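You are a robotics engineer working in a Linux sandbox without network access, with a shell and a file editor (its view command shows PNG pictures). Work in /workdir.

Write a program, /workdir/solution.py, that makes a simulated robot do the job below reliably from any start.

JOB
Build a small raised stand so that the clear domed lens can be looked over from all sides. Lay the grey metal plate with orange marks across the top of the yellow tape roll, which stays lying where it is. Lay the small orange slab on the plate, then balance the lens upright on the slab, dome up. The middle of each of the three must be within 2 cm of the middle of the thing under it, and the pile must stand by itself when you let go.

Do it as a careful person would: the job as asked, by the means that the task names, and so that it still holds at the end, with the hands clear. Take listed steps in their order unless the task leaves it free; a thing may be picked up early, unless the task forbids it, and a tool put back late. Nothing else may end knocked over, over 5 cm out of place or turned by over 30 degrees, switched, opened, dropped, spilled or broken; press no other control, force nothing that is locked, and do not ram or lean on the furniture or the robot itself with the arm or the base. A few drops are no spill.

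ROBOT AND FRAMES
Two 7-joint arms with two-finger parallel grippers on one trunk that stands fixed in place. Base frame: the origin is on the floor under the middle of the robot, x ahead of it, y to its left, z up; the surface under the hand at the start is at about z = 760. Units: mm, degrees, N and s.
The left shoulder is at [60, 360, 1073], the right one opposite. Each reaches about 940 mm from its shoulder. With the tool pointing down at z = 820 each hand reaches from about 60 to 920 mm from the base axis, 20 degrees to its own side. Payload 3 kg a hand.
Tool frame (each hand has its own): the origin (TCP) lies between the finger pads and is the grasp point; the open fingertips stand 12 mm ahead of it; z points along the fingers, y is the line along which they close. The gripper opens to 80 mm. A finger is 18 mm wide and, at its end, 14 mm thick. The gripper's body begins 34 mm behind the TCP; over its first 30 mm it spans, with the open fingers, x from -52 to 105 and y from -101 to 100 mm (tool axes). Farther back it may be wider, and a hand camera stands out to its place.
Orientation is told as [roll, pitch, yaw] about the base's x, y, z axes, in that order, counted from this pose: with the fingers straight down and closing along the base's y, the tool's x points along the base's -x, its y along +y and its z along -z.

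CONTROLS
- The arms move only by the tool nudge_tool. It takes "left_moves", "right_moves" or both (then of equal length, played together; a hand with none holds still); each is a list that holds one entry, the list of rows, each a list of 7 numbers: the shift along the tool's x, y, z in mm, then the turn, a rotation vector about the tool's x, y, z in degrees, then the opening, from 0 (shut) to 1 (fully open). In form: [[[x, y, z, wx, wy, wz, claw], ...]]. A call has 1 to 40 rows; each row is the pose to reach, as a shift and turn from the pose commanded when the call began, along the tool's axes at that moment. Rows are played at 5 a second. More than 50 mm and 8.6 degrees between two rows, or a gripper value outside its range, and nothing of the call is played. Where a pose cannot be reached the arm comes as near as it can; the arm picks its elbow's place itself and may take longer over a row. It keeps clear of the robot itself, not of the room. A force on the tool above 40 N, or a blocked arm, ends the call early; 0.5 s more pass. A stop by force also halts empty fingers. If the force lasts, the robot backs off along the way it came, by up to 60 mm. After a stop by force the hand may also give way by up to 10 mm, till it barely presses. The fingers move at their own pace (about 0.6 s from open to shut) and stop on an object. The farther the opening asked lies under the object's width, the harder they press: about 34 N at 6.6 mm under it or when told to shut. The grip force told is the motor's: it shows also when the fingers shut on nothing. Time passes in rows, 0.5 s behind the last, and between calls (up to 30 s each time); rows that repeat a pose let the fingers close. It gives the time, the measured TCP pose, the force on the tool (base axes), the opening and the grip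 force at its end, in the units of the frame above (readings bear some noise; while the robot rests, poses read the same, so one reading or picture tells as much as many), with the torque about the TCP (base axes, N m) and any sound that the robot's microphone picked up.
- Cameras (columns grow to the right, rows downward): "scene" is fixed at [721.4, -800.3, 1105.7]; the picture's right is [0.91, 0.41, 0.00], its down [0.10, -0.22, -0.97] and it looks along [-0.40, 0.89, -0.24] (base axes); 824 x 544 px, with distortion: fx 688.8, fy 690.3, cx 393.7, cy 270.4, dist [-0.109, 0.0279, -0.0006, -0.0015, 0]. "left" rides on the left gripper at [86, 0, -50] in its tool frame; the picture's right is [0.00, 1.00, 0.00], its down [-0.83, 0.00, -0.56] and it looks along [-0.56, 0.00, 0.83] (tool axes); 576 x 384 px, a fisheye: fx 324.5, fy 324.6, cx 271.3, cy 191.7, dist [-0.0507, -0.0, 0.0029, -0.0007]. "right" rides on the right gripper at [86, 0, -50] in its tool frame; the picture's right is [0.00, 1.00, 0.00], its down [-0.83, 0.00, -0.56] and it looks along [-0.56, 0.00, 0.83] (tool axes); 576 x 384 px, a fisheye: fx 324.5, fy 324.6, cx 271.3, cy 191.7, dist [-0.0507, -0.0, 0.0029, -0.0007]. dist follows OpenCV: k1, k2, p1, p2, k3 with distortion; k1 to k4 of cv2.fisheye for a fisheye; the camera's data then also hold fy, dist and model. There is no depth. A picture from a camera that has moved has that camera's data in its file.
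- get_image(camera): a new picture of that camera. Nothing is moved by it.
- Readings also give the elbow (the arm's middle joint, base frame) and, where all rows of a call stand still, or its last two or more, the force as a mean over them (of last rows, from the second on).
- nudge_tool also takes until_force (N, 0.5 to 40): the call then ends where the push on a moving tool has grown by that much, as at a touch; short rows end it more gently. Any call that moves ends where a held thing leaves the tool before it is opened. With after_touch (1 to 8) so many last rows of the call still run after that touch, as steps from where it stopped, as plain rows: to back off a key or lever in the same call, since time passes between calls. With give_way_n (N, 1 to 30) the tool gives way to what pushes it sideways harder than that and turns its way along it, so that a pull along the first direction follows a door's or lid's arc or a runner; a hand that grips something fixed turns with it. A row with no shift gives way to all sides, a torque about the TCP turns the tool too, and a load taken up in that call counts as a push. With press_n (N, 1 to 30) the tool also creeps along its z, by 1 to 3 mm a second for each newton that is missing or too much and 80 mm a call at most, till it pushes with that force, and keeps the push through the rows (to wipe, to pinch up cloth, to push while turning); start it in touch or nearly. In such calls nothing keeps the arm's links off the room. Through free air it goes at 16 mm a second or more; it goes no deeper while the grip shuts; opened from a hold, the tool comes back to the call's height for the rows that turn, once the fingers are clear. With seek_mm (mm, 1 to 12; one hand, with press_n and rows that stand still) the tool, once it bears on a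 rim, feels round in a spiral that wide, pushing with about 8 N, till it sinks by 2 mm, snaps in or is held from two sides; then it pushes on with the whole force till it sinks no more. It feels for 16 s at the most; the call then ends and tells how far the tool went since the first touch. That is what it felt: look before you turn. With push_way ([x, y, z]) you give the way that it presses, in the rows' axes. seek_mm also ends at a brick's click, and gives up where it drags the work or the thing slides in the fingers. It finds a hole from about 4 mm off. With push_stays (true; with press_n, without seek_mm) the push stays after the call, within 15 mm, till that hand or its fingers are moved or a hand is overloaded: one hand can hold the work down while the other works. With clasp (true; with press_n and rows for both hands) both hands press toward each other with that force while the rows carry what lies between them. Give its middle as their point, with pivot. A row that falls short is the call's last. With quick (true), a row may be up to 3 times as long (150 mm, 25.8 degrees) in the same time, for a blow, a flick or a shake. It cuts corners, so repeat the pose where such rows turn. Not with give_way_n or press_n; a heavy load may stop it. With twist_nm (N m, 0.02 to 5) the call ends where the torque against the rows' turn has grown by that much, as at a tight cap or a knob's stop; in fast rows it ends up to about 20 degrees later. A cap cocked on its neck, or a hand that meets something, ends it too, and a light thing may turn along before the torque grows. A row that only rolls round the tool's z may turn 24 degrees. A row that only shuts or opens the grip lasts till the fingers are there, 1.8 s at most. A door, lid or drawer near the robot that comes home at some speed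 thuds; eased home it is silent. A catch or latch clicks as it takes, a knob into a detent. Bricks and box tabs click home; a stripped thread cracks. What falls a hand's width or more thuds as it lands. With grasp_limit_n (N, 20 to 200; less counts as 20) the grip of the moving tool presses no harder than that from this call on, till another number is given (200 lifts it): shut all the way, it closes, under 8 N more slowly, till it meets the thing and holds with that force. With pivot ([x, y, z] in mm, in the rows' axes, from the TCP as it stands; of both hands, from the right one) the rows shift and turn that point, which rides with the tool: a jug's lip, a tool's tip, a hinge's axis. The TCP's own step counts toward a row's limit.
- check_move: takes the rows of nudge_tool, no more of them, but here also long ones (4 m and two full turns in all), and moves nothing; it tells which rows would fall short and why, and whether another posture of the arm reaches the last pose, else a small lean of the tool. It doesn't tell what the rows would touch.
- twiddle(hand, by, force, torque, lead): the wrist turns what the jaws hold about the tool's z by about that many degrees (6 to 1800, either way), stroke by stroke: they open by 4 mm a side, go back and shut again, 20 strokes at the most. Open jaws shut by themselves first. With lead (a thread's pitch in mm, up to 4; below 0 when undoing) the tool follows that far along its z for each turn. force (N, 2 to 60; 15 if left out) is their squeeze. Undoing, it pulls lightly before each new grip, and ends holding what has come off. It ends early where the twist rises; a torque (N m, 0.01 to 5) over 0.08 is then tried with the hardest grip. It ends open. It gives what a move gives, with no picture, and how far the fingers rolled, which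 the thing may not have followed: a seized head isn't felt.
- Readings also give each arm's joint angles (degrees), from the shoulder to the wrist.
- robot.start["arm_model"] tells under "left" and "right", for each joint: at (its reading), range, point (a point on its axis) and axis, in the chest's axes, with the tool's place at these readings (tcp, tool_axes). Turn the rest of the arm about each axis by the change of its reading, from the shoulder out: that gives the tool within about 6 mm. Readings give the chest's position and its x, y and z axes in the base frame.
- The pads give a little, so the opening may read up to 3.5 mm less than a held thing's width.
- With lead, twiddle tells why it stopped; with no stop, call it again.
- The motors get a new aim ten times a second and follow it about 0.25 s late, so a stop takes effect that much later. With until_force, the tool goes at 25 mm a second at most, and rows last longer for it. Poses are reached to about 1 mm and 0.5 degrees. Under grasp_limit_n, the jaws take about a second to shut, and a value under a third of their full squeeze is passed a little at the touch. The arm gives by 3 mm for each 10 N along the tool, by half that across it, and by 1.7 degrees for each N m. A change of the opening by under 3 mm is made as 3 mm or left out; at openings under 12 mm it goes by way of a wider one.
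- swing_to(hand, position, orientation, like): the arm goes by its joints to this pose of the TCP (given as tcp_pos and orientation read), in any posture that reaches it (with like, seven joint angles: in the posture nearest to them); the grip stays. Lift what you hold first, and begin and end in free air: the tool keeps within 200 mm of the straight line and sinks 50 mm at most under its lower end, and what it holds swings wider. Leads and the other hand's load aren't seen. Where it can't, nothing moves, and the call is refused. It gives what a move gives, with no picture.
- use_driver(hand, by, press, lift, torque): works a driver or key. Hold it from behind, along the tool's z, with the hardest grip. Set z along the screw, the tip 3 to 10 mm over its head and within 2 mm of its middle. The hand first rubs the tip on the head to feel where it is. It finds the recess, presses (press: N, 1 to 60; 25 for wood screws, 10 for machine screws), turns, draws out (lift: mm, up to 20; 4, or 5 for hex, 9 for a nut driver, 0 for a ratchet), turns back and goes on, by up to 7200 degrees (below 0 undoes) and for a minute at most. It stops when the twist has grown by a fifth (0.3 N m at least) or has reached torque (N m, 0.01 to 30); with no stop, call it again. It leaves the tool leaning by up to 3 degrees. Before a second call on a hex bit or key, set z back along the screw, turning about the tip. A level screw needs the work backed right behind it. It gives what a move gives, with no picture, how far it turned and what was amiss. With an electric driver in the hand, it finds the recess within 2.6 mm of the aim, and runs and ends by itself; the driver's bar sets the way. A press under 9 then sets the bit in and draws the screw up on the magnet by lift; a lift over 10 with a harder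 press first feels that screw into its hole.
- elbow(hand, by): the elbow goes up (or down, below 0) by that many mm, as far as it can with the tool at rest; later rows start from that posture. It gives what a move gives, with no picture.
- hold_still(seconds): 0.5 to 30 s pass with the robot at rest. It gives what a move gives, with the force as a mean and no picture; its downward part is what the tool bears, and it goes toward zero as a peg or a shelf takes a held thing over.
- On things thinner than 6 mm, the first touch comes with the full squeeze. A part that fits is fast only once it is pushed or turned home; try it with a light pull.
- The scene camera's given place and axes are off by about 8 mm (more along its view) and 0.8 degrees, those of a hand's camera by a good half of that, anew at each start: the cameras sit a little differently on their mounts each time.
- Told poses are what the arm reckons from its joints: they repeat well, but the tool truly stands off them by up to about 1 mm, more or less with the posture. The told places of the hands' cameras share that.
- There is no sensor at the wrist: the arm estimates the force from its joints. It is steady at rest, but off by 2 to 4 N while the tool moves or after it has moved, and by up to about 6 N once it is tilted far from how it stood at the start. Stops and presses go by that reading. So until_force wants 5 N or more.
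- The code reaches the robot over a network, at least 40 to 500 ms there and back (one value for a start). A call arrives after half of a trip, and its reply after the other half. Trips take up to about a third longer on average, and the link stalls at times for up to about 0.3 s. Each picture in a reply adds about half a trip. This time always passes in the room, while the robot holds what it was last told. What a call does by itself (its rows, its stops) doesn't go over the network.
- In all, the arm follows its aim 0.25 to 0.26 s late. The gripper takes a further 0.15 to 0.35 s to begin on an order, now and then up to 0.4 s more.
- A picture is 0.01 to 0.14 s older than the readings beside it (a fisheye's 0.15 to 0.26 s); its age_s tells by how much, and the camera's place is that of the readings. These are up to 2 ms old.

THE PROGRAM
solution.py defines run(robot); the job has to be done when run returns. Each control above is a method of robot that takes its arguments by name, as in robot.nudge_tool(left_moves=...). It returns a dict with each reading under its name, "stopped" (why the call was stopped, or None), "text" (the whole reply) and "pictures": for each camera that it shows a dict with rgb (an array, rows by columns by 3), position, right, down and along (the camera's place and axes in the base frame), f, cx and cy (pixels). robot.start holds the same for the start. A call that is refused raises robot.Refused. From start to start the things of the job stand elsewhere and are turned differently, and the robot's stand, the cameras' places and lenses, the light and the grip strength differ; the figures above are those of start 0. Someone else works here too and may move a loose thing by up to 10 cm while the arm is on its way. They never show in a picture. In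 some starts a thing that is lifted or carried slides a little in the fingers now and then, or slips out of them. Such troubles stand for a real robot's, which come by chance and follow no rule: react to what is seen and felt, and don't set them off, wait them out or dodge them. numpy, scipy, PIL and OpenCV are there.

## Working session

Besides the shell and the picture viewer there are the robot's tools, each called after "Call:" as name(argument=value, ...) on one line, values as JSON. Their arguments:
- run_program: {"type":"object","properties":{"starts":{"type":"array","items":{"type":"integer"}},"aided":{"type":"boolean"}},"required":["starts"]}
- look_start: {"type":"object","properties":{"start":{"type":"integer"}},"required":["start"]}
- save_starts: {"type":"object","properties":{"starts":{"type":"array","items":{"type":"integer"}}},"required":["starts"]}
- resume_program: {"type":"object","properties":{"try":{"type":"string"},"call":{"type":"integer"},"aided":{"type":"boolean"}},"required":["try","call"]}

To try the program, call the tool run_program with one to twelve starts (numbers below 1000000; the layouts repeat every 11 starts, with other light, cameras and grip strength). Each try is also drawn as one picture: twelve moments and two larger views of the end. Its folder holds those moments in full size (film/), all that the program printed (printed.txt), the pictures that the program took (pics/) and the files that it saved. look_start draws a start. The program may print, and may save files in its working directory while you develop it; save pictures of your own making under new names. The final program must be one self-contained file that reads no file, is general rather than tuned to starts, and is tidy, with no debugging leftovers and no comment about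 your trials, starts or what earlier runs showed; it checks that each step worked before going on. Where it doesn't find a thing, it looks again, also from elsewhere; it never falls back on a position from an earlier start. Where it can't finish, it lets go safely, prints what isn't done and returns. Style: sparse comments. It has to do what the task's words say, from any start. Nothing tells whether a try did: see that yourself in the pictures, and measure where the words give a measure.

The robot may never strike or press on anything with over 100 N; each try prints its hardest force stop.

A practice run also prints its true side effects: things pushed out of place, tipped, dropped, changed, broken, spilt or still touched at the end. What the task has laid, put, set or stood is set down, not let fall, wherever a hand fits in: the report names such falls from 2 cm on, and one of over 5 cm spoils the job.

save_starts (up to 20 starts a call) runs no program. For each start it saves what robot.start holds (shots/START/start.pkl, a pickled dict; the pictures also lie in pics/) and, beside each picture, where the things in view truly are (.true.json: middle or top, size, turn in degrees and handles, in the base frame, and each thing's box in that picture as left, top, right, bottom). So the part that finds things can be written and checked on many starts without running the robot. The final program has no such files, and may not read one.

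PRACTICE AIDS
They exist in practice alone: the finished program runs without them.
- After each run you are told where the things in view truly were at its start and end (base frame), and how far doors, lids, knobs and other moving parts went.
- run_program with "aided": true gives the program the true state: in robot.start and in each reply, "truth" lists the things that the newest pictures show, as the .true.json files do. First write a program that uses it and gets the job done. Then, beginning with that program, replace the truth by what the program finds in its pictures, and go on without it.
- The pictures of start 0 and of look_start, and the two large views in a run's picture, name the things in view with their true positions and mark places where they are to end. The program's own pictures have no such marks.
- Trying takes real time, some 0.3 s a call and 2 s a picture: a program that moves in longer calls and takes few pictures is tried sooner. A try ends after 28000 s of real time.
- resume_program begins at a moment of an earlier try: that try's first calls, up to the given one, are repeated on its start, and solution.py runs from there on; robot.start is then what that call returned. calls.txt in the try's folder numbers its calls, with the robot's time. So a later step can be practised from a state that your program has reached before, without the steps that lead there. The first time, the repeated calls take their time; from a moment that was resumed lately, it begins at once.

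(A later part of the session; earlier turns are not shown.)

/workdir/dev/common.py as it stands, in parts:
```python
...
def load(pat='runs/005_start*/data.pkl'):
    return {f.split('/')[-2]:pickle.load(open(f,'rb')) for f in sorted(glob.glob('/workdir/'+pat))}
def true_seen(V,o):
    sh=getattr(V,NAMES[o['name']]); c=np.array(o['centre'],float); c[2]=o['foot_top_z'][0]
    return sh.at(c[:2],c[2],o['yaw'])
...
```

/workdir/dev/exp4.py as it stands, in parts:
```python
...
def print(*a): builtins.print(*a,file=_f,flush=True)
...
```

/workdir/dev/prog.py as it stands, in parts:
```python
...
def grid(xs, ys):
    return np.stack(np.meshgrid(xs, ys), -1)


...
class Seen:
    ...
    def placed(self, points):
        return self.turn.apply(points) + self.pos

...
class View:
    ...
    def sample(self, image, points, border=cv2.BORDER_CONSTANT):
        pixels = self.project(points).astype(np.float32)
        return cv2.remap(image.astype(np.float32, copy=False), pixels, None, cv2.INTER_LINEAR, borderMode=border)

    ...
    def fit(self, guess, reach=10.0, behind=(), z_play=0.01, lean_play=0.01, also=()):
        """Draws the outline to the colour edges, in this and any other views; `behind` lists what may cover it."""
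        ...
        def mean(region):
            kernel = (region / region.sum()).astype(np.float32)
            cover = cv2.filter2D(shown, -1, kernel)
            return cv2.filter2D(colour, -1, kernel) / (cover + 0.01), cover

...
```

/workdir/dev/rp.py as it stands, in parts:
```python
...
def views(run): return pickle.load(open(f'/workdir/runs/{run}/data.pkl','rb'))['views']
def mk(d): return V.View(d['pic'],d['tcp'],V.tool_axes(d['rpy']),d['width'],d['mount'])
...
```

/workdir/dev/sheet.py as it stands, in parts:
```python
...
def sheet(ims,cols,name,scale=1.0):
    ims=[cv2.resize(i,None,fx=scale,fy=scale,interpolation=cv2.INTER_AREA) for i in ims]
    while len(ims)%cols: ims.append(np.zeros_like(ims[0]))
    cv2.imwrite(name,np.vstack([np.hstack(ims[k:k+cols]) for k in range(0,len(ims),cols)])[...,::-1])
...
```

```bash
cd /workdir && cat dev/main.py
```

```text
def lookup(chart, spots):
    cells = np.clip(np.round((spots - CELLS[0, 0]) / CELL).astype(int), 0, np.array(chart.shape[::-1]) - 1)
    return chart[cells[..., 1], cells[..., 0]]


class Setback(Exception):
    """A step did not work out; the job goes on from a fresh look."""


class Arm:
    def __init__(self, robot, side):
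        self.robot, self.side, self.state = robot, side, robot.start
        self.shoulder = np.array(robot.start["arm_model"][side]["point"][0][:2])
        self.sign = np.sign(self.shoulder[1])
        self.mount, self.mounts = np.zeros(3), []
        self.opening, self.shut = 80.0, False

    @property
    def pose(self):
        return np.r_[self.state[f"{self.side}_tcp_pos"], self.state[f"{self.side}_orientation"]]

    @property
    def width(self):
        return self.state[f"{self.side}_grip_width"]

    def stretch(self, spots):
        return np.linalg.norm(spots - self.shoulder, axis=-1)

    def easy_yaw(self, spot, yaw=None):
        """The yaw that suits the wrist at this spot, or the half turn of a given yaw that is nearest to it."""
        x, y = spot - self.shoulder
        easy = 0.8 * np.degrees(np.arctan2(y, x)) - 10
        return easy if yaw is None else easy + wrap(yaw - easy, 180)

    def play(self, rows, **options):
        claw = 0.0 if self.shut else self.opening / 80
        moves = [[[float(value) for value in (*row, claw)] for row in rows]]
        try:
            self.state = self.robot.nudge_tool(**{f"{self.side}_moves": moves}, **options)
        except self.robot.Refused as refusal:
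            raise Setback(f"a move was refused ({refusal})")
        stopped = self.state["stopped"]
        if stopped and self.shut and np.any(rows):
            # The width only tells whether a thing is still held once the fingers have come to rest.
            self.grip(True)
        return stopped

    def follow(self, goals, step=45, **options):
        """Goes through poses (x, y, z, roll, pitch, yaw); returns what stopped it, if anything did."""
        poses = [self.pose]
        for goal in goals:
            change = goal - poses[-1]
            count = int(max(np.linalg.norm(change[:3]) / step, np.abs(change[3:]).sum() / 8)) + 1
            poses += list(np.linspace(poses[-1], goal, count + 1)[1:])
        for first in range(1, len(poses), 20):
            part, here, back = poses[first:first + 20], self.pose[:3], tool_axes(self.pose[3:]).T
            rows = [[*back @ (pose[:3] - here), *Rotation.from_matrix(back @ tool_axes(pose[3:])).as_rotvec(True)]
                    for pose in part]
            stopped = self.play(rows, **options)
            if stopped:
                return stopped
            if np.linalg.norm(self.pose[:3] - part[-1][:3]) > 6:
                return "the arm fell short"

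    def move(self, xy=None, z=None, yaw=None, pitch=0.0, **options):
        now = self.pose
        goal = np.r_[now[:2] if xy is None else xy, now[2] if z is None else z, 0, pitch, now[5] if yaw is None else yaw]
        return self.follow([goal], **options)

    def feel_down(self, z, step=2.0):
        return self.move(z=z, pitch=self.pose[4], step=step, until_force=5)

    def grip(self, shut):
        self.shut = shut
        self.play(np.zeros((3, 6)), grasp_limit_n=GRIP_FORCE)

    def rise(self, z):
        if self.pose[2] < z - 5:
            self.follow([np.r_[self.pose[:2], z, self.pose[3:]]], step=30)

    def park(self):
        self.rise(1000)
        self.move((350, 500 * self.sign), 1080, 0)

    def view(self, picture):
        return View(picture, self.pose[:3], tool_axes(self.pose[3:]), self.width, self.mount)

    def picture(self):
        return self.robot.get_image(camera=self.side)["pictures"][self.side]

    def look(self):
        return self.view(self.picture())

    def calibrate(self, picture):
        """Refines the camera's place on its mount from a picture of the open fingers."""
        for _ in range(2):
            error, match = self.view(picture).mount_error()
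            self.mount = self.mount + error
        if match > 0.45 and np.linalg.norm(self.mount) < 20:
            self.mounts.append(self.mount)
        self.mount = np.median(self.mounts, axis=0) if self.mounts else np.zeros(3)


@dataclass
class Grasp:
    """How the hand takes a thing, in the thing's own terms."""
    turn: float
    width: float
    gap: float
    slide: float
    height: float

    def tips(self, seen):
        """The point midway between the fingertips."""
        waist = seen.shape.waist
        x, y, z = seen.placed([*self.slide * heading(self.turn), waist])
        return np.array([x, y, z - waist + self.height])

    def fingers(self, seen):
        along, across = heading(seen.yaw + self.turn), heading(seen.yaw + self.turn + 90)
        out = self.width / 2 + self.gap + np.linspace(-2, 16, 10)
        return self.tips(seen)[:2] + grid(np.linspace(-10, 10, 11), np.r_[-out, out]) @ [along, across]


class Job:
    def __init__(self, robot):
        self.robot = robot
        self.arms = sorted((Arm(robot, side) for side in ("left", "right")), key=lambda arm: arm.sign * arm.pose[1])
        self.bare = np.zeros(CELLS.shape[:2], np.float32)
        self.known, self.leads = {}, {shape: [] for shape in PILE}
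        self.pile, self.bumps, self.misses, self.disturbed = [], [], [], True

    def use(self, arm):
        if arm is not self.arm:
            self.arm.park()
            self.arm = arm
        return arm

    def arm_for(self, *spots):
        def stretch(arm):
            return arm.stretch(np.array(spots)).max()

        return self.arm if stretch(self.arm) < REACH - 60 else min(self.arms, key=stretch)

    def others(self, shape):
        return [seen for other, seen in self.known.items() if other is not shape]

    def chart(self, view):
        """Notes where the picture shows bare bench."""
        steep = np.linalg.norm(CELLS - view.origin[:2], axis=2) < 1.8 * (view.origin[2] - BENCH)
        green = view.sample(view.maps["green"] * view.free, np.dstack([CELLS, np.full(steep.shape, BENCH)]))
        self.bare = np.maximum(self.bare, green * steep)

    def clearance(self):
        """For each cell, how far it is from anything but bare bench and the things of the job."""
        free = np.any([self.bare > 0.5, *[seen.distance(CELLS) < 15 for seen in self.known.values()]], axis=0)
        free = cv2.morphologyEx(free.astype(np.uint8), cv2.MORPH_CLOSE, np.ones((3, 3), np.uint8))
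        return CELL * cv2.distanceTransform(free, cv2.DIST_L2, 3)

    def room(self, load):
        """For each cell, how far the bench is free around it, with the load taken away."""
        return np.min([self.clearance(), *[other.distance(CELLS) for other in self.others(load)]], axis=0)

    def free_spot(self, held, near, arms):
        wanted = 90 if held.flat else 140
        cost = np.linalg.norm(CELLS - near, axis=2) + 20 * np.maximum(0, wanted - self.room(held.shape))
        cost += sum(20 * np.maximum(0, arm.stretch(CELLS) - REACH + 60) for arm in arms)
        return CELLS[np.unravel_index(np.argmin(cost), cost.shape)]

    def route(self, load, start, goal):
        """Spots along a straight or once bent way that keeps the load over bare bench."""
        room = self.room(load)

        def way(corner, step):
            return np.vstack([np.linspace(a, b, int(np.linalg.norm(b - a) / step) + 2)[1:]
                              for a, b in ((start, corner), (corner, goal))])

        def cost(corner):
            spots = way(corner, 5)
            steps = np.linalg.norm(np.diff(spots, axis=0, prepend=[start]), axis=1)
            return steps @ (1 + 3 * ramp(lookup(room, spots), load.radius + 15, 0))

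        middle = (start + goal) / 2
        corners = (middle + grid(*[np.arange(-200, 201, 25)] * 2)).reshape(-1, 2)
        corners = corners[(lookup(room, corners) > load.radius) & (self.arm.stretch(corners) < REACH)]
        return way(min([middle, *corners], key=cost), 24)

    def scan(self, arm, xy, z, pitch):
        """Looks the bench over from high up."""
        self.use(arm).rise(VIEW)
        arm.opening = 80
        arm.move(xy, z, 0, pitch)
        picture = arm.picture()
        arm.calibrate(picture)
        view = arm.view(picture)
        self.chart(view)
        for shape in PILE:
            found = view.search(shape, BENCH, view.origin[:2] + [60, 0], 450, tries=7 if shape is LENS else 3)
            self.leads[shape] += [seen for seen in found if seen.score > 0.45 and seen.visible > 0.4]

    def ranked(self, shape):
        """The sightings from high up, those that several pictures agree on first."""
        leads = self.leads[shape]
        return sorted(leads, key=lambda lead: -lead.score - sum(
            other.score ** 4 for other in leads if np.linalg.norm(other.xy - lead.xy) < 15))

    def survey(self):
        for arm in self.arms:
            arm.calibrate(self.robot.start["pictures"][arm.side])
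            for x, y, z, pitch in LOOKOUTS[:2]:
                self.scan(arm, (x, y * arm.sign), z, pitch)
        self.known = {shape: self.ranked(shape)[0] for shape in PILE if self.leads[shape]}

    def likely_spots(self, shape):
        """Where it was last seen, where else it seemed to be, and then what new looks from elsewhere turn up."""
        last = self.known[shape].xy if shape in self.known else None
        if last is not None:
            yield last
        yield from [lead.xy for lead in self.ranked(shape) if lead.score > SURE][:4]
        lookouts = [(arm, np.array([x, y * arm.sign]), z, pitch) for x, y, z, pitch in LOOKOUTS for arm in self.arms]
        if last is not None:
            lookouts.sort(key=lambda lookout: np.linalg.norm(lookout[1] - last))
        for lookout in lookouts:
            self.leads[shape] = []
            self.scan(*lookout)
            yield from [lead.xy for lead in self.ranked(shape)][:3]

    def levels(self, seen):
        """The heights that the thing's lowest point may rest at."""
        return [BENCH] + [other.top for other in self.others(seen.shape)
                          if other.flat and other.distance(seen.xy) < seen.shape.radius - 5]

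    def identify(self, view, shape, middle, above):
        """The thing's pose near a spot: as last seen, on what it belongs on, on the bench, or else leaning."""
        under = self.known.get(PILE[PILE.index(shape) - 1]) if shape is not ROLL else None
        expected = [view.fit(self.known[shape], 10, above)] if shape in self.known else []
        if under and under.flat and np.linalg.norm(under.xy - middle) < 150:
            spots = under.xy + 12 * grid([-1, 0, 1], [-1, 0, 1]).reshape(-1, 2)
            raised = [view.fit(shape.at(spot, under.top, under.yaw), 10, above) for spot in spots]
            raised += view.search(shape, under.top, under.xy, 50, above)
            expected += [seen for seen in raised if under.distance(seen.xy) < 2]
        fits = [seen for seen in expected + view.search(shape, BENCH, middle, 130, above)
                if seen.visible > (0.15 if shape is ROLL else 0.25)]
        if not fits:
            return None
        best = max(fits, key=lambda seen: seen.score + 0.1 * any(seen is other for other in expected))
        if 0.2 < best.score < 0.93 and under and not stands_on(best, under):
            leaning = view.fit_leaning(best, self.levels(best), above)
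            if leaning.score > max(best.score + 0.05, 0.82):
                best = leaning
        failures = sum(miss.shape is shape and np.linalg.norm(miss.xy - best.xy) < 5 for miss in self.misses)
        return best if best.score > SURE and failures < 4 else None

    def observe(self, arm, spot, wanted):
        """Looks closely at a spot; returns the picture and the things in it, found from the top down."""
        self.use(arm).rise(VIEW)
        arm.opening = 80
        arm.move(spot, VIEW, arm.easy_yaw(spot))
        view, sight = arm.look(), {}
        self.chart(view)
        for shape in reversed(PILE):
            before = self.known.get(shape)
            if before and shape is not wanted and np.linalg.norm(before.xy - spot) > 220:
                continue
            seen = self.identify(view, shape, spot, list(sight.values()))
            if seen:
                sight[shape] = seen
                if before is None or np.linalg.norm(seen.xy - spot) < 60 or np.linalg.norm(seen.xy - before.xy) > 12:
                    self.known[shape] = seen
        return view, sight

    def locate(self, shape, *goal):
        """Brings a hand over the thing, if possible one that also reaches the goal."""
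        tried = []
        for spot in self.likely_spots(shape):
            if any(np.linalg.norm(spot - other) < 20 for other in tried):
                continue
            tried.append(spot)
            for _ in range(3):
                arm = self.arm_for(spot, *goal)
                if arm.stretch(np.array([spot, *goal])).max() > REACH:
                    arm = self.arm_for(spot)
                view, sight = self.observe(arm, spot, shape)
                if shape not in sight:
                    break
                if np.linalg.norm(sight[shape].xy - spot) < 25:
                    return view, sight
                spot = sight[shape].xy
        raise LookupError(f"the {shape.name} was not found")

    def inspect(self):
        """Notes the things that stand properly on one another, from the roll up."""
        sight = self.locate(ROLL)[1]
        self.pile = [sight[ROLL]]
        self.disturbed = False
        for shape in PILE[1:]:
            if shape not in sight or not stands_on(sight[shape], self.pile[-1]):
                break
            self.pile.append(sight[shape])

    def study(self, view, seen):
        """Settles how a thing leans with a second picture from another side."""
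        self.arm.move(yaw=self.arm.pose[5] - 70)
        second = self.arm.look()
        level = view.fit(seen.shape.at(seen.xy, BENCH, seen.yaw), 10, also=[second])
        leaning = view.fit_leaning(seen, self.levels(seen), also=[second])
        self.known[seen.shape] = leaning if leaning.score > level.score + 0.05 else level
        return self.known[seen.shape]

    def plan_grasp(self, view, seen):
        """The grasp that suits best among those that leave the fingers room, if there is one."""
        length, width, _ = seen.shape.size
        if seen.shape.round:
            sides = [(turn, width, 0) for turn in range(0, 180, 10)]
        else:
            sides = [(0, width, length / 2 - 16), (90, length, width / 2 - 13)]
        grasps = [Grasp(turn, span, gap, slide * play, height) for turn, span, play in sides
                  for gap, slide, height in product((10, 6, 4), np.linspace(-1, 1, 5) if play else [0],
                                                    [-3] if seen.shape is LENS else [3, 7]) if span + 2 * gap <= 80]
        dark = (1 - view.maps["green"]) * view.uncovered([seen]) * (view.value < np.median(view.value))
        bare = np.maximum(self.bare, seen.distance(CELLS) < 12)
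        obstacles = [(other, other.top) for other in self.others(seen.shape) + self.bumps]
        easy, on_bench = self.arm.easy_yaw(seen.xy), seen.flat and seen.bottom < BENCH + 5

        def room(grasp):
            return min([other.distance(grasp.fingers(seen)).min() for other, top in obstacles
                        if top > grasp.tips(seen)[2] - 2], default=99)

        def skew(grasp):
            return abs(seen.up[:2] @ heading(seen.yaw + grasp.turn + 90))

        def cost(grasp):
            feet = grasp.fingers(seen)
            covered = np.maximum(view.sample(dark, np.dstack([feet, np.full(feet.shape[:2], BENCH)])),
                                 1 - lookup(bare, feet)).mean()
            awkward = abs(wrap(seen.yaw + grasp.turn - easy, 180)) / 60 if seen.shape.round else grasp.turn / 30
            return (10 * max(0, 5 - room(grasp)) + 10 * ramp(covered, 0.03, 0.3) * on_bench + 100 * skew(grasp)
                    + awkward + 0.3 * abs(grasp.slide) + grasp.height - 0.4 * grasp.gap)

        best = min(grasps, key=cost)
        if seen.bottom > BENCH + 10 or room(best) > 1 and skew(best) < (0.07 if seen.shape is PLATE else 0.45):
            return best

    def pull_clear(self, seen):
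        """Draws a thing away from what it touches, with the shut fingertips on its top."""
        arm, room = self.arm, self.room(seen.shape)
        yaw = max(range(0, 360, 15), key=lambda a: lookup(room, seen.xy + np.outer([25, 50, 75], heading(a))).sum())
        way, lead = heading(yaw), np.arange(40)
        lead = lead[seen.distance(seen.xy + np.outer(lead, way)) < -13].max(initial=0) * (not seen.shape.round)
        spot = seen.xy + lead * way
        arm.shut = self.disturbed = True
        arm.move(spot, self.hover_height(seen), arm.easy_yaw(spot, yaw), step=20)
        if arm.feel_down(BENCH + TIP + 4, step=3):
            arm.move(spot + 45 * way, step=6, press_n=6)
        self.known[seen.shape] = seen.shape.at(seen.xy + 45 * way, BENCH, seen.yaw)
        self.let_go()

    def hover_height(self, seen):
        near = [other.top for other in self.others(seen.shape) if other.distance(seen.xy) < 80]
        return max(seen.top, BENCH + 21, *near) + TIP + 15

    def pick(self, view, seen):
        """Grips the thing where it lies and returns it as gripped."""
        arm, name = self.arm, seen.shape.name
        self.misses.append(seen)
        if not seen.flat:
            seen = self.study(view, seen)
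        grasp = self.plan_grasp(view, seen)
        if grasp is None:
            self.pull_clear(seen)
            raise Setback(f"the {name} had to be drawn clear first")
        arm.opening = grasp.width + 2 * grasp.gap
        above, yaw = self.hover_height(seen), arm.easy_yaw(seen.xy, seen.yaw + grasp.turn)
        for _ in range(4):
            if arm.move(grasp.tips(seen)[:2], above, yaw, step=30):
                raise Setback(f"the hand did not get over the {name}")
            before, seen = seen, arm.look().fit(seen, 10)
            if seen.score < SURE - 0.1:
                raise Setback(f"the {name} is no longer under the hand")
            yaw += wrap(seen.yaw - before.yaw)
            if np.linalg.norm(seen.xy - before.xy) < 3:
                break
        self.known[seen.shape] = seen
        *spot, z = grasp.tips(seen) + [0, 0, TIP]
        arm.move(spot, above - 3, yaw)
        if seen.shape is LENS:
            # Only the thin flange gives a hold, so the fingertips go down past it or till they touch.
            arm.feel_down(z + 9, step=5) or arm.feel_down(z - 1, step=1.5)
        else:
            arm.feel_down(z, step=4)
        if arm.pose[2] > z + 7:
            self.bumps += [BUMP.at(foot.mean((0, 1))) for foot in np.split(grasp.fingers(seen), 2)]
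            raise Setback(f"the fingers met something beside the {name}")
        arm.grip(True)
        self.disturbed = True
        if not -12 < arm.width - grasp.width < 4:
            raise Setback(f"the grip on the {name} failed")
        self.bumps, self.misses = [], []
        along = heading(arm.pose[5])
        return seen.shifted(arm.pose[:2] + along * (along @ (seen.xy - arm.pose[:2])), seen.bottom)

    def carry(self, held, goal, turn=0.0):
        """Takes the held thing to just above the goal, as low as what lies on the way allows."""
        arm, start, shape = self.arm, self.arm.pose, held.shape
        turn = arm.easy_yaw(goal, start[5] + turn) - start[5]
        spots = np.vstack([held.xy, self.route(shape, held.xy, goal)])
        heights = BENCH + np.where(lookup(self.clearance(), spots) > shape.radius + 35, 24, 40)
        for other in self.others(shape):
            heights = np.maximum(heights, (other.top + 12) * (other.distance(spots) < shape.radius + 40))
        turns = np.linspace(0, turn, len(spots))
        offsets = Rotation.from_euler("z", turns[:, None], degrees=True).apply(start[:3] - [*held.xy, held.bottom])
        poses = np.c_[np.c_[spots, heights] + offsets, np.zeros((len(spots), 2)), start[5] + turns]
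        stopped = arm.follow(poses[:1], step=15) or arm.follow(poses[1:], step=32)
        self.known[shape] = shape.at(arm.pose[:2], BENCH, held.yaw + arm.pose[5] - start[5])
        if stopped or arm.width < EMPTY:
            raise Setback(f"carrying the {shape.name} ended early: {stopped or 'the fingers are empty'}")
        *spot, z = arm.pose[:3] - offsets[-1]
        return held.shifted(spot, z, turn)

    def let_go(self):
        """Sets down whatever the hand holds, right where it is, and withdraws upward."""
        arm = self.arm
        if arm.shut and arm.width > EMPTY:
            arm.feel_down(BENCH + TIP - 3)
        if arm.shut and arm.width > EMPTY:
            arm.opening = min(arm.width + 11, 80)
            arm.grip(False)
        arm.rise(VIEW)
        arm.shut = False

    def turn_over(self, held):
        """Rights an overturned lens: the other hand takes it from the dome's side. Returns it as then held."""
        giver, taker = sorted(self.arms, key=lambda arm: arm is not self.arm)

        def face(arm, back, **options):
            pose = np.r_[MEETING + [0, back * arm.sign, 0], -90 * arm.sign, 70 if arm is giver else -20, 0]
            return arm.follow([pose], **options)

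        lead = giver.pose[2] - held.pos[2]
        giver.rise(MEETING[2])
        taker.opening = 62
        if not (face(giver, lead + 3) or face(taker, 90) or face(taker, 0, step=10)):
            taker.grip(True)
        self.arm, spare = (taker, giver) if taker.shut and taker.width > 30 else (giver, taker)
        spare.opening = 70
        spare.grip(False)
        face(spare, 150, step=25)
        spare.park()
        self.arm.move(yaw=self.arm.easy_yaw(MEETING[:2]))
        if self.arm is giver or taker.width < EMPTY:
            raise Setback("the lens did not pass to the other hand")
        return LENS.at(taker.pose[:2], taker.pose[2] - TIP)

    def set_aside(self, held, near, arms=None):
        """Lays the held thing on a free stretch of bench, as nearly level as the hand can tilt it."""
        if held.shape is LENS and held.lean > 155:
            held = self.turn_over(self.carry(held, MEETING[:2]))
        held = self.carry(held, self.free_spot(held, near, arms or [self.arm]))
        if not held.flat:
            slant = np.degrees(np.arctan2(held.up[:2] @ heading(self.arm.pose[5]), held.up[2]))
            self.arm.move(pitch=np.clip((80 - slant) % 180 - 80, -20, 35))
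        self.let_go()

    def place(self, held, support):
        """Centres the held thing over its support by sight and sets it down by touch."""
        arm, origin = self.arm, held.xy
        for _ in range(3):
            # The slab goes in line with the plate; with the lens, the fingers stay beside the slab.
            turn = 0 if support.shape.round else support.yaw - (arm.pose[5] if held.shape.round else held.yaw)
            held = self.carry(held, support.xy, turn)
            view = arm.look()
            in_hand = view.fit(held, 8, z_play=3)
            if in_hand.score < 0.6:
                in_hand = held
            if np.linalg.norm(in_hand.xy - held.xy) > 4:
                held = held.shifted(in_hand.xy, held.bottom)
            support = view.fit(support, 8, [in_hand])
            if support.score < SURE - 0.1 or support.visible < 0.15:
                moved = view.search(support.shape, support.bottom, support.xy, 130, [in_hand])
                if not moved or moved[0].score < SURE + 0.1 or moved[0].visible < 0.2:
                    break
                support = moved[0]
            self.known[support.shape] = support
            if np.linalg.norm(support.xy - held.xy) < 12:
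                arm.move(arm.pose[:2] + support.xy - held.xy)
                self.known[held.shape] = held.shifted(support.xy, support.top)
                return self.let_go()
        self.set_aside(held, origin)
        raise Setback(f"the place for the {held.shape.name} has changed")

    def in_the_way(self, seen, support):
        """A thing due later that lies on this one or where this one belongs, if there is any."""
        for shape in reversed(PILE[PILE.index(seen.shape) + 1:]):
            other = self.known.get(shape)
            if other and (other.top > seen.top + 8 and seen.distance(other.xy) < 10 or
                          other.top > support.top and other.distance(support.xy) < seen.shape.radius):
                return shape

    def stack(self, shape, support):
        view, sight = self.locate(shape, support.xy)
        seen = sight[shape]
        if stands_on(seen, support):
            self.disturbed = True
            return
        hindrance = self.in_the_way(seen, support)
        if hindrance:
            view, sight = self.locate(hindrance)
            seen = sight[hindrance]
        held = self.pick(view, seen)
        if hindrance or not held.flat:
            self.set_aside(held, held.xy)
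        elif self.arm.stretch(support.xy) > REACH + 15 and self.arm is not self.arm_for(support.xy):
            self.set_aside(held, (held.xy + support.xy) / 2, self.arms)
        else:
            self.place(held, support)

    def build(self):
        self.survey()
        for _ in range(ROUNDS):
            try:
                if self.disturbed:
                    self.inspect()
                if len(self.pile) == len(PILE):
                    return
                self.stack(PILE[len(self.pile)], self.pile[-1])
            except Setback as setback:
                print(f"Looking again: {setback}.")
                self.let_go()
        self.inspect()


def stands_on(upper, lower):
    return upper.flat and abs(upper.bottom - lower.top) < 5 and np.linalg.norm(upper.xy - lower.xy) < 12


def run(robot):
    job = Job(robot)
    try:
        job.build()
    except (Setback, LookupError) as trouble:
        print(f"Giving up: {trouble}.")
    job.let_go()
    job.arm.park()
    for lower, upper in zip(job.pile, job.pile[1:]):
        offset = np.linalg.norm(upper.xy - lower.xy)
        print(f"The {upper.shape.name} lies on the {lower.shape.name}, {offset:.0f} mm from its middle.")
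    for lower, upper in list(zip(PILE, PILE[1:]))[max(len(job.pile) - 1, 0):]:
        print(f"Not done: the {upper.name} is not in place on the {lower.name}.")
```

```bash
cd /workdir && for f in dev/hook.py dev/mkr.sh dev/mkdrop.sh dev/resume.py dev/brief.py dev/tall.py dev/rp.py dev/common.py; do echo "#### $f"; cat $f; done; ls dev runs; nproc
```

```text
#### dev/hook.py


# ---- development harness ----
import pickle as _pk, functools as _ft, time as _tm
_LOG = []; _V = []; _out = open('log.txt', 'w'); _R = {}
def _fmt(a):
    if isinstance(a, Seen): return f"<{a.shape.name} {np.round(a.pos,1).tolist()} y{a.yaw:.0f} l{a.lean:.0f}d{np.degrees(np.arctan2(a.up[1],a.up[0])) if not a.flat else 0:.0f} s{a.score:.2f} v{a.visible:.2f}>"
    if isinstance(a, Shape): return a.name
    if isinstance(a, Arm): return a.side
    if isinstance(a, View): return 'view'
    if isinstance(a, np.ndarray): return str(np.round(a, 1).tolist()) if a.size < 8 else f'arr{a.shape}'
    if isinstance(a, (list, tuple)): return '[' + ', '.join(map(_fmt, a)) + ']'
    if isinstance(a, dict): return '{' + ', '.join(map(_fmt, a.values())) + '}'
    return str(a)
def _say(*a): print(*a, file=_out, flush=True)
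def _trace(cls, name):
    f = getattr(cls, name)
    @_ft.wraps(f)
    def g(self, *a, **k):
        _say(f"> {name}", _fmt(a))
        r = f(self, *a, **k)
        if r is not None: _say(f"< {name}", _fmt(r))
        return r
    setattr(cls, name, g)
for _n in ('observe', 'plan_grasp', 'pick', 'carry', 'let_go', 'set_aside', 'place', 'scan', 'pull_clear', 'turn_over', 'study'):
    if hasattr(Job, _n): _trace(Job, _n)
_play = Arm.play
def _p(self, rows, **o):
    r = _play(self, rows, **o)
    _say(f"    t{self.state['t']:.1f} {self.side[0]} {_fmt(self.pose)} w{self.width} F{self.state[self.side+'_wrist_force']}", (r or '')[:60])
    return r
Arm.play = _p
def _pic(self):
    r = self.robot.get_image(camera=self.side); p = r['pictures'][self.side]
    tr = {o['name']: o for o in r.get('truth') or [] if o['name'] in ('tape roll', 'solder fixture', 'cured test slab', 'spot lens')}
    _V.append(dict(pic=p, hand=self.side, tcp=self.pose[:3], rpy=self.pose[3:], width=self.width, mount=self.mount.copy(), truth=tr,
                   known={k.name: (s.shape.name, s.pos, s.turn.as_rotvec()) for k, s in _R['job'].known.items()}))
    _say(f"    pic {len(_V)-1}", '; '.join(f"{n.split()[-1]} {o['centre']} y{o['yaw']:.0f} t{o.get('tilt')}" for n, o in tr.items()))
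    return p
Arm.picture = _pic
_init = Job.__init__
def _i(self, robot): _init(self, robot); _R['job'] = self
Job.__init__ = _i
_run = run
def run(robot):
    try: _run(robot)
    finally: _pk.dump(dict(views=_V, bare=_R['job'].bare), open('data.pkl', 'wb'))
#### dev/mkr.sh
#!/bin/sh
cd /workdir; sed "s/COUNTS_HERE/$1/" dev/rdrop.py > /tmp/drop.py; dev/build.sh dev/hook.py /tmp/drop.py
#### dev/mkdrop.sh
#!/bin/sh
cd /workdir; sed "s/DROPS_HERE/$1/" dev/drop.py > /tmp/drop.py; dev/build.sh dev/hook.py /tmp/drop.py
#### dev/resume.py


# ---- resume from a built pile with the lens off it ----
_ainit = Arm.__init__
def _ai(self, robot, side):
    robot.start.setdefault("arm_model", {s: {"point": [[60, y, 1073]]} for s, y in (("left", 360), ("right", -360))})
    _ainit(self, robot, side)
Arm.__init__ = _ai
_sv = Job.survey
def _survey(self):
    self.robot.start["pictures"] = {a.side: a.picture() for a in self.arms}
    _sv(self)
Job.survey = _survey
def _survey2(self):
    _survey(self)
    T = {}
    for d in _V: T.update(d['truth'])
    for n, sh in (('tape roll', ROLL), ('solder fixture', PLATE), ('cured test slab', SLAB)):
        self.known[sh] = sh.at(np.array(T[n]['centre'][:2]), T[n]['foot_top_z'][0], T[n]['yaw'])
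    self.known[LENS] = LENS.at(self.known[ROLL].xy + [15, 15])
Job.survey = _survey2
ROUNDS = 5
#### dev/brief.py
import sys,re
# compact log: python dev/brief.py run name [from to]
L=open(f'/workdir/runs/{sys.argv[1]}/log.txt').read().split('\n'); key=sys.argv[2]
tn={'plate':'fixture'}.get(key,key); lo,hi=(int(sys.argv[3]),int(sys.argv[4])) if len(sys.argv)>4 else (0,999)
pic=-1; last=None
for l in L:
    m=re.match(r'    pic (\d+) (.*)',l)
    if m:
        pic=int(m.group(1)); t=[x for x in m.group(2).split('; ') if x.startswith((tn,'roll'))]
        if lo<=pic<=hi and t!=last: print('pic',pic,'; '.join(t).replace('.0',''))
        last=t; continue
    if not lo<=pic<=hi: continue
    if l.startswith('< observe'): print('  obs',pic,' '.join(re.findall(r'<%s [^>]*>'%key,l)).replace('.0,',',').replace('.0]',']') or '-')
    elif l.startswith(('###','> pull','> turn','< study','> set_aside')): print(l[:90])
    elif l.startswith('< plan'): print('  ',re.sub(r'np.float64|Grasp','',l[13:]))
    elif 'stopped' in l and ('pass' in l or 'left the' in l or '-v' in sys.argv): print(l[:140])
#### dev/tall.py
# identify on every recorded observe view, against the truth
from rp import *
import time
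from multiprocessing import Pool
def one(run):
    out=[]
    for k,d in enumerate(views(run)):
        if not(d['width']>78 and 880<d['tcp'][2]<900) or not d['truth']: continue
        v=mk(d); job=V.Job.__new__(V.Job); job.known=known(d); sight={}; spot=np.array(d['tcp'][:2]); t0=time.time()
        for sh in reversed(V.PILE):
            b=job.known.get(sh); o=[o for n,o in d['truth'].items() if getattr(V,NAMES[n]) is sh]
            if b and np.linalg.norm(b.xy-spot)>220: continue
            s=job.identify(v,sh,spot,list(sight.values()))
            if s: sight[sh]=s
            if not o:
                if s: out.append(f'{run} {k} ghost {f(s)}')
                continue
            o=o[0]; near=np.linalg.norm(spot-o['centre'][:2])
            if s is None:
                if near<80: out.append(f'{run} {k} MISS {sh.name} t{o["tilt"]} at {near:.0f}')
                continue
            e=s.placed([0,0,sh.size[2]/2])-o['centre']; t=min(o['tilt'],180-o['tilt']) if sh is not V.LENS else o['tilt']
            if np.abs(e).max()>(5 if near<80 else 9) or abs(s.lean-t)>(12 if t>4 else 4) or s.score<0.8 and near<40: out.append(f'{run} {k} {sh.name} e{np.round(e).astype(int).tolist()} l{s.lean:.0f}/{t} s{s.score:.2f} v{s.visible:.2f} at {near:.0f}')
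        if time.time()-t0>2.5: out.append(f'{run} {k} slow {time.time()-t0:.1f}')
    return out
if __name__=='__main__':
    runs=[r.split('/')[-2] for p in sys.argv[1:] for r in sorted(glob.glob(f'/workdir/runs/{p}/data.pkl'))]
    with Pool(4) as P:
        for o in P.map(one,runs): print('\n'.join(o),end='\n' if o else '')
#### dev/rp.py
from common import *
import prog as V
from sheet import sheet
def views(run): return pickle.load(open(f'/workdir/runs/{run}/data.pkl','rb'))['views']
def mk(d): return V.View(d['pic'],d['tcp'],V.tool_axes(d['rpy']),d['width'],d['mount'])
def truth(d): return {true_seen(V,o).shape:true_seen(V,o) for o in d['truth'].values()}
def known(d):
    S={s.name:s for s in V.PILE}
    return {S[k]:(V.Seen(S[e[0]],e[1],V.Rotation.from_rotvec(e[2])) if len(e)==3 else S[k].at(e[1][:2],e[1][2],e[2])) for k,e in d['known'].items()}
def f(a): return 'None' if a is None else f"<{a.shape.name} {np.round(a.pos,1).tolist()} y{a.yaw:.0f} l{a.lean:.0f} s{a.score:.2f} v{a.visible:.2f}>"
def from_pics(run,name,width=80,mount=np.zeros(3)):
    p=json.load(open(f'/workdir/runs/{run}/pics/{name}.json')); p={k:np.array(v) if isinstance(v,list) else v for k,v in p.items()}
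    p['rgb']=cv2.imread(f'/workdir/runs/{run}/pics/{name}.png')[...,::-1].copy()
    y=p['right']; z=-0.56*p['down']+0.83*p['along']; z/=np.linalg.norm(z); x=np.cross(y,z); A=np.c_[x,y,z]
    return V.View(p,p['position']-A@[86,0,-50],A,width,mount)
def crop(v,c,r=70,s=3,im=None):
    u=np.round(v.project(np.array(c,float))).astype(int); im=v.picture['rgb'] if im is None else im
    im=cv2.copyMakeBorder(im,r+100,r+100,r+100,r+100,cv2.BORDER_CONSTANT); u=np.clip(u,-100,[676,484])+100
    return cv2.resize(im[u[1]:u[1]+2*r,u[0]:u[0]+2*r],None,fx=s,fy=s,interpolation=cv2.INTER_CUBIC)
#### dev/common.py
import sys,pickle,glob,json,numpy as np,cv2
sys.path.insert(0,'/workdir/dev')
NAMES={'tape roll':'ROLL','solder fixture':'PLATE','cured test slab':'SLAB','spot lens':'LENS'}
def load(pat='runs/005_start*/data.pkl'):
    return {f.split('/')[-2]:pickle.load(open(f,'rb')) for f in sorted(glob.glob('/workdir/'+pat))}
def true_seen(V,o):
    sh=getattr(V,NAMES[o['name']]); c=np.array(o['centre'],float); c[2]=o['foot_top_z'][0]
    return sh.at(c[:2],c[2],o['yaw'])
def view(V,d,mount=np.zeros(3)): return V.View(d['pic'],d['tcp'],V.tool_axes(d['rpy']),d['width'],mount)
def draw(v,seens,cols=None,mask=True):
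    im=np.clip(v.rgb,0,255).astype(np.uint8).copy()
    if mask: im[v.free==0]=im[v.free==0]//2+np.array([60,0,60],np.uint8)
    for k,s in enumerate(seens):
        for u in v.project(v.outline(s)[0]): cv2.circle(im,tuple(np.round(u).astype(int)),1,(cols[k] if cols else (255,0,0)),-1)
    return im
dev:
brief.py
build.sh
calib.pkl
calib.py
col.py
collect.py
common.py
crops.py
drop.py
exp1.py
exp2.py
exp3.py
exp4.py
exp5.py
exp6.py
final.pkl
head.py
hook.py
lensdrop.py
main.py
main_v1.py
mkdrop.sh
mkr.sh
mkset.py
montage0.py
mounts.pkl
pad.py
prog.py
prog_v1.py
rdrop.py
resume.py
rp.py
sheet.py
show.py
t1.py
t2.py
tall.py
tcal.py
tdone.py
thover.py
tobs.py
tsat.py
tsearch.py
vis.py
vis_v1.py

runs:
002_start0
003_start0
004_start0
004_start2
004_start4
005_start22
005_start23
005_start24
005_start25
005_start26
005_start27
005_start28
005_start29
005_start30
005_start31
005_start32
006_start23
006_start26
006_start27
006_start4
007_start33
008_start34
008_start35
008_start36
008_start37
008_start38
008_start39
008_start40
008_start41
008_start42
008_start43
009_start46
010_start46
011_start35
011_start36
011_start43
012_start50
012_start51
012_start52
012_start53
012_start54
012_start55
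012_start56
012_start57
012_start58
012_start59
012_start60
013_start35
014_start35
015_start35
016_start35
017_start36
018_start50
018_start51
018_start52
018_start54
019_start50
020_start4
2
```

```bash
cd /workdir && cat dev/rdrop.py; cat dev/exp6.py; cat runs/020_start4/printed.txt | head -60; cat dev/sheet.py
```

```text
# ---- random drops in the critical zone ----
_COUNT = dict(COUNTS_HERE); _ZONE = {'plate': (30, 75), 'slab': (28, 58), 'lens': (16, 55)}; _RNG = []
_place = Job.place
def _dplace(self, held, support):
    n = held.shape.name
    if not _RNG: _RNG.append(np.random.default_rng(int(self.robot.start['pictures']['left']['rgb'].sum())))
    if not _COUNT.get(n): return _place(self, held, support)
    _COUNT[n] -= 1; rng = _RNG[0]; arm = self.arm
    r, a = rng.uniform(*_ZONE[n]), np.degrees(np.arctan2(*(held.xy - support.xy)[::-1])) + rng.uniform(-50, 50)
    turn = 0 if support.shape.round else support.yaw - (arm.pose[5] if held.shape.round else held.yaw)
    held = self.carry(held, support.xy + r * heading(a), turn + rng.uniform(-8, 8))
    _say('### DROP', n, round(r), round(wrap(a - support.yaw)))
    arm.opening = 80; arm.grip(False)
    raise Setback('test drop')
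Job.place = _dplace
ROUNDS = 40


def run(robot):
    L, R = Arm(robot, "left"), Arm(robot, "right")
    L.park(); R.park()
    a = L; a.move((480, 220), 890, -20)
    back = tool_axes(a.pose[3:]).T
    for x in (200, 260, 330, 420, 520):
        line = ""
        for y in range(300, -400, -60):
            s = np.array([x, y]); e = a.easy_yaw(s); ch = ""
            for dy in (-80, 0, 80):
                rows = [[*back @ (np.array([x, y, z]) - a.pose[:3]), *Rotation.from_matrix(back @ tool_axes([0, 0, e + d])).as_rotvec(True), 1] for z, d in ((890, 0), (830, dy), (772, dy))]
                t = robot.check_move(left_moves=[[[float(v) for v in r] for r in rows]])["text"]
                ch += "." if "short" not in t else "j" if "joint" in t else "X"
            line += f"{ch} " if a.stretch(s) < 770 else ""
        print(x, line)
    def show(a, tag): print(tag, a.side, np.round(a.pose), a.state[a.side + "_joint angles"], a.state[a.side + "_elbow"])
    for a in (L, R):
        home = robot.start[a.side + "_joint angles"]
        for spin in (70, -20):
            for pos, ori in (([480, 0, 960], [0, 0, 0]), ([480, 60 * a.sign, 960], [-90 * a.sign, spin, 0])):
                a.state = robot.swing_to(hand=a.side, position=[float(v) for v in pos], orientation=[float(v) for v in ori], like=home); show(a, f"swing {a.state['t']}")
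        a.state = robot.swing_to(hand=a.side, position=[350, 500 * float(a.sign), 1080], orientation=[0, 0, 0], like=home); show(a, "park")
200 jjj jjj jjj j.. ... ... ... ... ... .X. XXX XXX 
260 jjj jjj ... ... ... ... ... ... ... ... ... ..X 
330 ... ... ... ... ... ... ... ... ... ... ... XXX 
420 ... ... ... ... ... ... ... ... ... ... ... 
520 ... ... ... ... ... ... ... ... ... ... 
swing 46.6 left [479.  -0. 960.   0.   0.   0.] [37.1, 9.0, 3.6, 124.8, -0.7, 46.3, 41.2] [160.9, 276.9, 1372.0]
swing 50.1 left [480.  60. 960. -90.  70.  -1.] [-53.3, 39.6, 68.8, 139.9, 84.4, 53.0, 2.1] [255.9, 493.9, 1297.9]
swing 53.8 left [480.   0. 960.  -0.   0.   0.] [37.8, 8.8, 2.8, 124.9, -0.4, 46.1, 40.8] [160.1, 277.1, 1373.0]
swing 58.2 left [480.  60. 960. -90. -20.   0.] [-69.8, 94.5, 76.4, 147.7, 3.7, 11.7, -37.9] [243.0, 627.1, 1029.0]
park left [ 350.  500. 1080.    0.    0.   -0.] [-26.0, -42.3, 0.3, 155.5, 0.1, 66.8, -26.0] [-76.1, 293.0, 1362.0]
swing 66.1 right [480.   0. 960.   0.  -0.   0.] [37.8, 8.9, 2.9, 124.8, -0.8, 46.2, 41.0] [160.0, -276.9, 1372.0]
swing 69.6 right [480. -60. 960.  89.  70.  -1.] [-53.6, 39.4, 69.2, 140.1, 84.7, 52.5, 2.2] [253.9, -494.0, 1299.2]
swing 73.3 right [480.  -0. 960.   0.   0.   0.] [36.7, 8.9, 3.9, 124.9, -0.5, 46.1, 40.8] [161.0, -278.1, 1372.9]
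swing 77.2 right [480. -60. 960.  90. -20.   0.] [-34.5, 22.8, 48.9, 140.0, 94.4, 69.7, -88.1] [237.1, -407.0, 1342.9]
park right [ 350. -500. 1080.    0.    0.   -0.] [-14.0, -42.8, -10.6, 155.2, -7.7, 67.5, -18.7] [-93.9, -336.9, 1360.1]
import pickle,sys,cv2,numpy as np
def sheet(ims,cols,name,scale=1.0):
    ims=[cv2.resize(i,None,fx=scale,fy=scale,interpolation=cv2.INTER_AREA) for i in ims]
    while len(ims)%cols: ims.append(np.zeros_like(ims[0]))
    cv2.imwrite(name,np.vstack([np.hstack(ims[k:k+cols]) for k in range(0,len(ims),cols)])[...,::-1])
if __name__=='__main__':
    D=pickle.load(open(sys.argv[1],'rb'))
    ims=[]
    for d in D:
        if d['tag']=='start': continue
        im=d['pic']['rgb'].copy(); cv2.putText(im,d['tag'],(4,20),0,0.7,(255,0,0),2); ims.append(im)
    sheet(ims[:20],4,'view/a.png',0.66)
```

```bash
cd /workdir && python - <<'E'
import pickle
s=pickle.load(open('shots/0/start.pkl','rb'))
print(s.keys())
import json
print(json.dumps(s['arm_model']['left'],default=lambda x:x.tolist()))
print(json.dumps(s['arm_model']['right'],default=lambda x:x.tolist()))
E
ls shots
```

```text
dict_keys(['stopped', 'text', 't', 'left_tcp_pos', 'left_orientation', 'left_wrist_force', 'left_torque', 'left_grip_width', 'left_grip_force', 'left_joint angles', 'left_elbow', 'right_tcp_pos', 'right_orientation', 'right_wrist_force', 'right_torque', 'right_grip_width', 'right_grip_force', 'right_joint angles', 'right_elbow', 'chest position', 'chest axes', 'pictures', 'arm_model'])
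{"at": [9.83, 8.84, 5.33, 116.01, -1.01, 55.19, 15.67], "range": [[-164.0, 164.0], [-99.0, 99.0], [-164.0, 164.0], [6.0, 174.0], [-164.0, 164.0], [-33.0, 179.0], [-209.0, 119.0]], "point": [[60.0, 360.0, 0.0], [60.0, 360.0, 0.0], [107.8, 351.7, 312.2], [186.5, 330.3, 299.6], [535.8, 233.8, 148.2], [535.8, 233.8, 148.2], [620.6, 210.1, 41.2]], "axis": [[0.0, 0.0, -1.0], [0.1707, 0.9853, 0.0], [-0.1514, 0.0262, -0.9881], [0.2604, 0.9654, -0.0143], [-0.7906, 0.2217, 0.5708], [0.2701, 0.9628, 0.0002], [-0.0001, -0.0001, 1.0]], "slides": [false, false, false, false, false, false, false], "tcp": [620.6, 210.1, -58.8], "tool_axes": [[-1.0, 0.0001, -0.0001], [0.0001, 1.0, 0.0001], [0.0001, 0.0001, -1.0]]}
{"at": [3.9, -24.64, 4.53, 147.89, 2.24, 56.7, 6.83], "range": [[-164.0, 164.0], [-99.0, 99.0], [-164.0, 164.0], [6.0, 174.0], [-164.0, 164.0], [-33.0, 179.0], [-209.0, 119.0]], "point": [[60.0, -360.0, 0.0], [60.0, -360.0, 0.0], [-71.4, -369.0, 287.2], [2.7, -357.4, 321.5], [366.0, -310.9, 179.6], [366.0, -310.9, 179.6], [453.3, -300.5, 72.5]], "axis": [[0.0, 0.0, 1.0], [-0.068, 0.9977, 0.0], [-0.4159, -0.0283, 0.909], [-0.1394, 0.9897, -0.0329], [0.8299, 0.0986, -0.5491], [-0.1182, 0.993, -0.0003], [-0.0001, -0.0003, -1.0]], "slides": [false, false, false, false, false, false, false], "tcp": [453.3, -300.6, -27.5], "tool_axes": [[-1.0, 0.0007, 0.0001], [0.0007, 1.0, -0.0003], [-0.0001, -0.0003, -1.0]]}
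0
1
10
11
12
13
14
15
16
17
18
19
2
3
4
5
6
7
8
9
```

```bash
cd /workdir/dev && cat > tink.py <<'E'
from rp import *
rows=[];ims=[]
for run in sorted(r.split('/')[-2] for p in ('008_*','011_*','018_*','005_*') for r in glob.glob(f'/workdir/runs/{p}/data.pkl')):
    for k,d in enumerate(views(run)):
        o=d.get('truth',{}).get('cured test slab')
        if not o or 'pic' not in d or 'mount' not in d: continue
        if np.linalg.norm(np.array(d['tcp'][:2])-o['centre'][:2])>25 or d['tcp'][2]>900 or d['width']<40 or 5<o['tilt']<175 or o['foot_top_z'][0]>765: continue
        v=mk(d); s=v.fit(true_seen(V,o),6)
        if s.score<0.7: continue
        spots=s.placed(np.dstack([V.grid(np.arange(-20,20.1,.5),np.arange(-15,15.1,.5)),np.full((61,81),16)]).reshape(-1,3)).reshape(61,81,3)
        p=np.log(v.sample(v.value,spots)+10); sh=v.sample(v.free,spots)>0.9
        ink=(cv2.morphologyEx(p,cv2.MORPH_BLACKHAT,np.ones((9,9),np.uint8)))[cv2.erode(sh.astype(np.uint8),np.ones((5,5),np.uint8))>0]
        rows.append((run,k,round(d['tcp'][2]),o['tilt']>90,round(float(np.percentile(ink,95)),3),round(sh.mean(),2)))
        im=cv2.resize(np.clip(v.sample(v.rgb,spots),0,255).astype(np.uint8),None,fx=1.5,fy=1.5); cv2.putText(im,f"{rows[-1][2]} {'F' if rows[-1][3] else ''} {rows[-1][4]:.2f}",(2,50),0,.4,(0,0,255),1); ims.append(im)
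import itertools
for run,g in itertools.groupby(rows,lambda r:r[0]): print(run,' '.join(f"{'H' if r[2]>870 else 'L'}{'F' if r[3] else ''}{r[4]:.2f}" for r in g))
sheet(ims[-88:],11,'/workdir/view/a.png')
E
python tink.py
```

```text
Traceback (most recent call last):
  File "/workdir/dev/tink.py", line 4, in <module>
    for k,d in enumerate(views(run)):
                         ~~~~~^^^^^
  File "/workdir/dev/rp.py", line 4, in views
    def views(run): return pickle.load(open(f'/workdir/runs/{run}/data.pkl','rb'))['views']
                           ~~~~~~~~~~~~~~~~~~~~~~~~~~~~~~~~~~~~~~~~~~~~~~~~~~~~~~~^^^^^^^^^
TypeError: list indices must be integers or slices, not str
```

View /workdir/view/a.png

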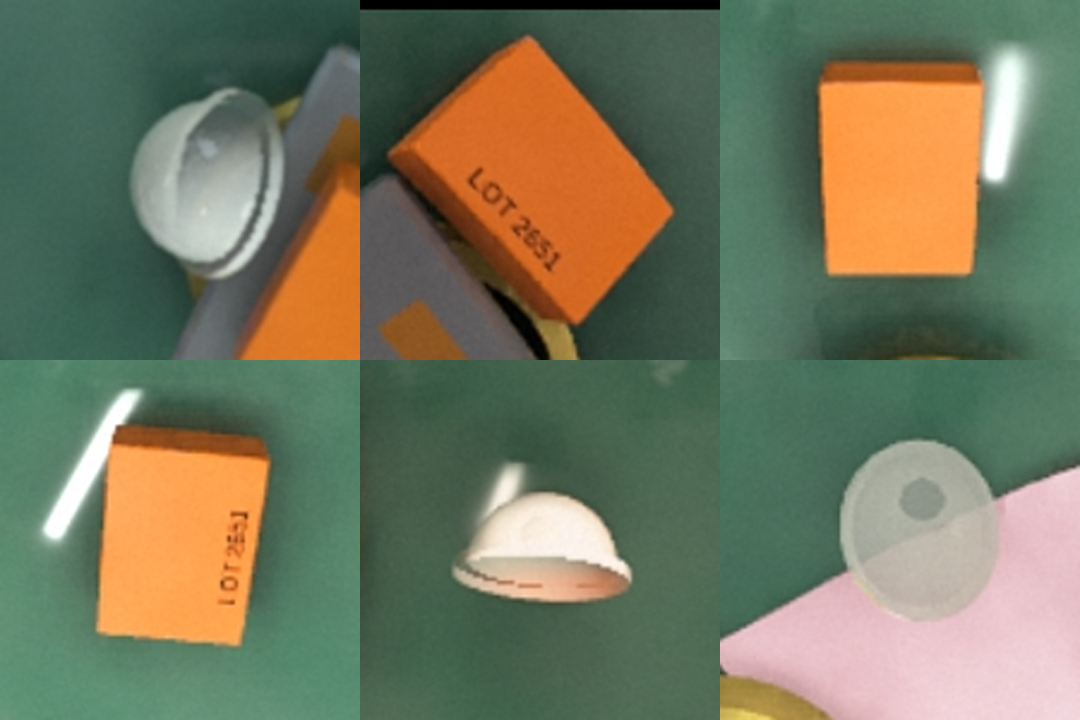

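```bash
cd /workdir/dev && sed -i "s/('008_\*','011_\*','018_\*','005_\*')/('008_*','011_*','018_*')/" tink.py && python tink.py
```

```text
008_start34 H0.08 H0.11 L0.14
008_start35 H0.06 L0.12 L0.12
008_start36 H0.07 L0.10
008_start37 H0.11 L0.12
008_start38 H0.09 H0.08 L0.11
008_start39 H0.07 L0.10
008_start40 H0.09 L0.07 H0.06 L0.11
008_start41 H0.07 L0.10
008_start42 H0.10 L0.14
008_start43 H0.09 L0.14
011_start35 H0.05 L0.12
011_start36 H0.08 L0.10
011_start43 H0.10 L0.12
018_start50 H0.09 L0.12
018_start51 H0.06 L0.13 HF0.00 LF0.01
018_start52 H0.11 L0.14 H0.10 L0.07 HF0.01 LF0.02
018_start54 H0.10 L0.11
```

```bash
cd /workdir/dev && sed -i "s/percentile(ink,95)/percentile(ink,98.5)/" tink.py && python tink.py
```

```text
008_start34 H0.15 H0.19 L0.31
008_start35 H0.13 L0.21 L0.23
008_start36 H0.13 L0.18
008_start37 H0.21 L0.23
008_start38 H0.18 H0.17 L0.24
008_start39 H0.13 L0.19
008_start40 H0.17 L0.19 H0.14 L0.21
008_start41 H0.15 L0.21
008_start42 H0.20 L0.25
008_start43 H0.17 L0.24
011_start35 H0.11 L0.21
011_start36 H0.15 L0.18
011_start43 H0.17 L0.24
018_start50 H0.15 L0.22
018_start51 H0.15 L0.28 HF0.01 LF0.01
018_start52 H0.20 L0.31 H0.18 L0.22 HF0.01 LF0.02
018_start54 H0.19 L0.22
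```

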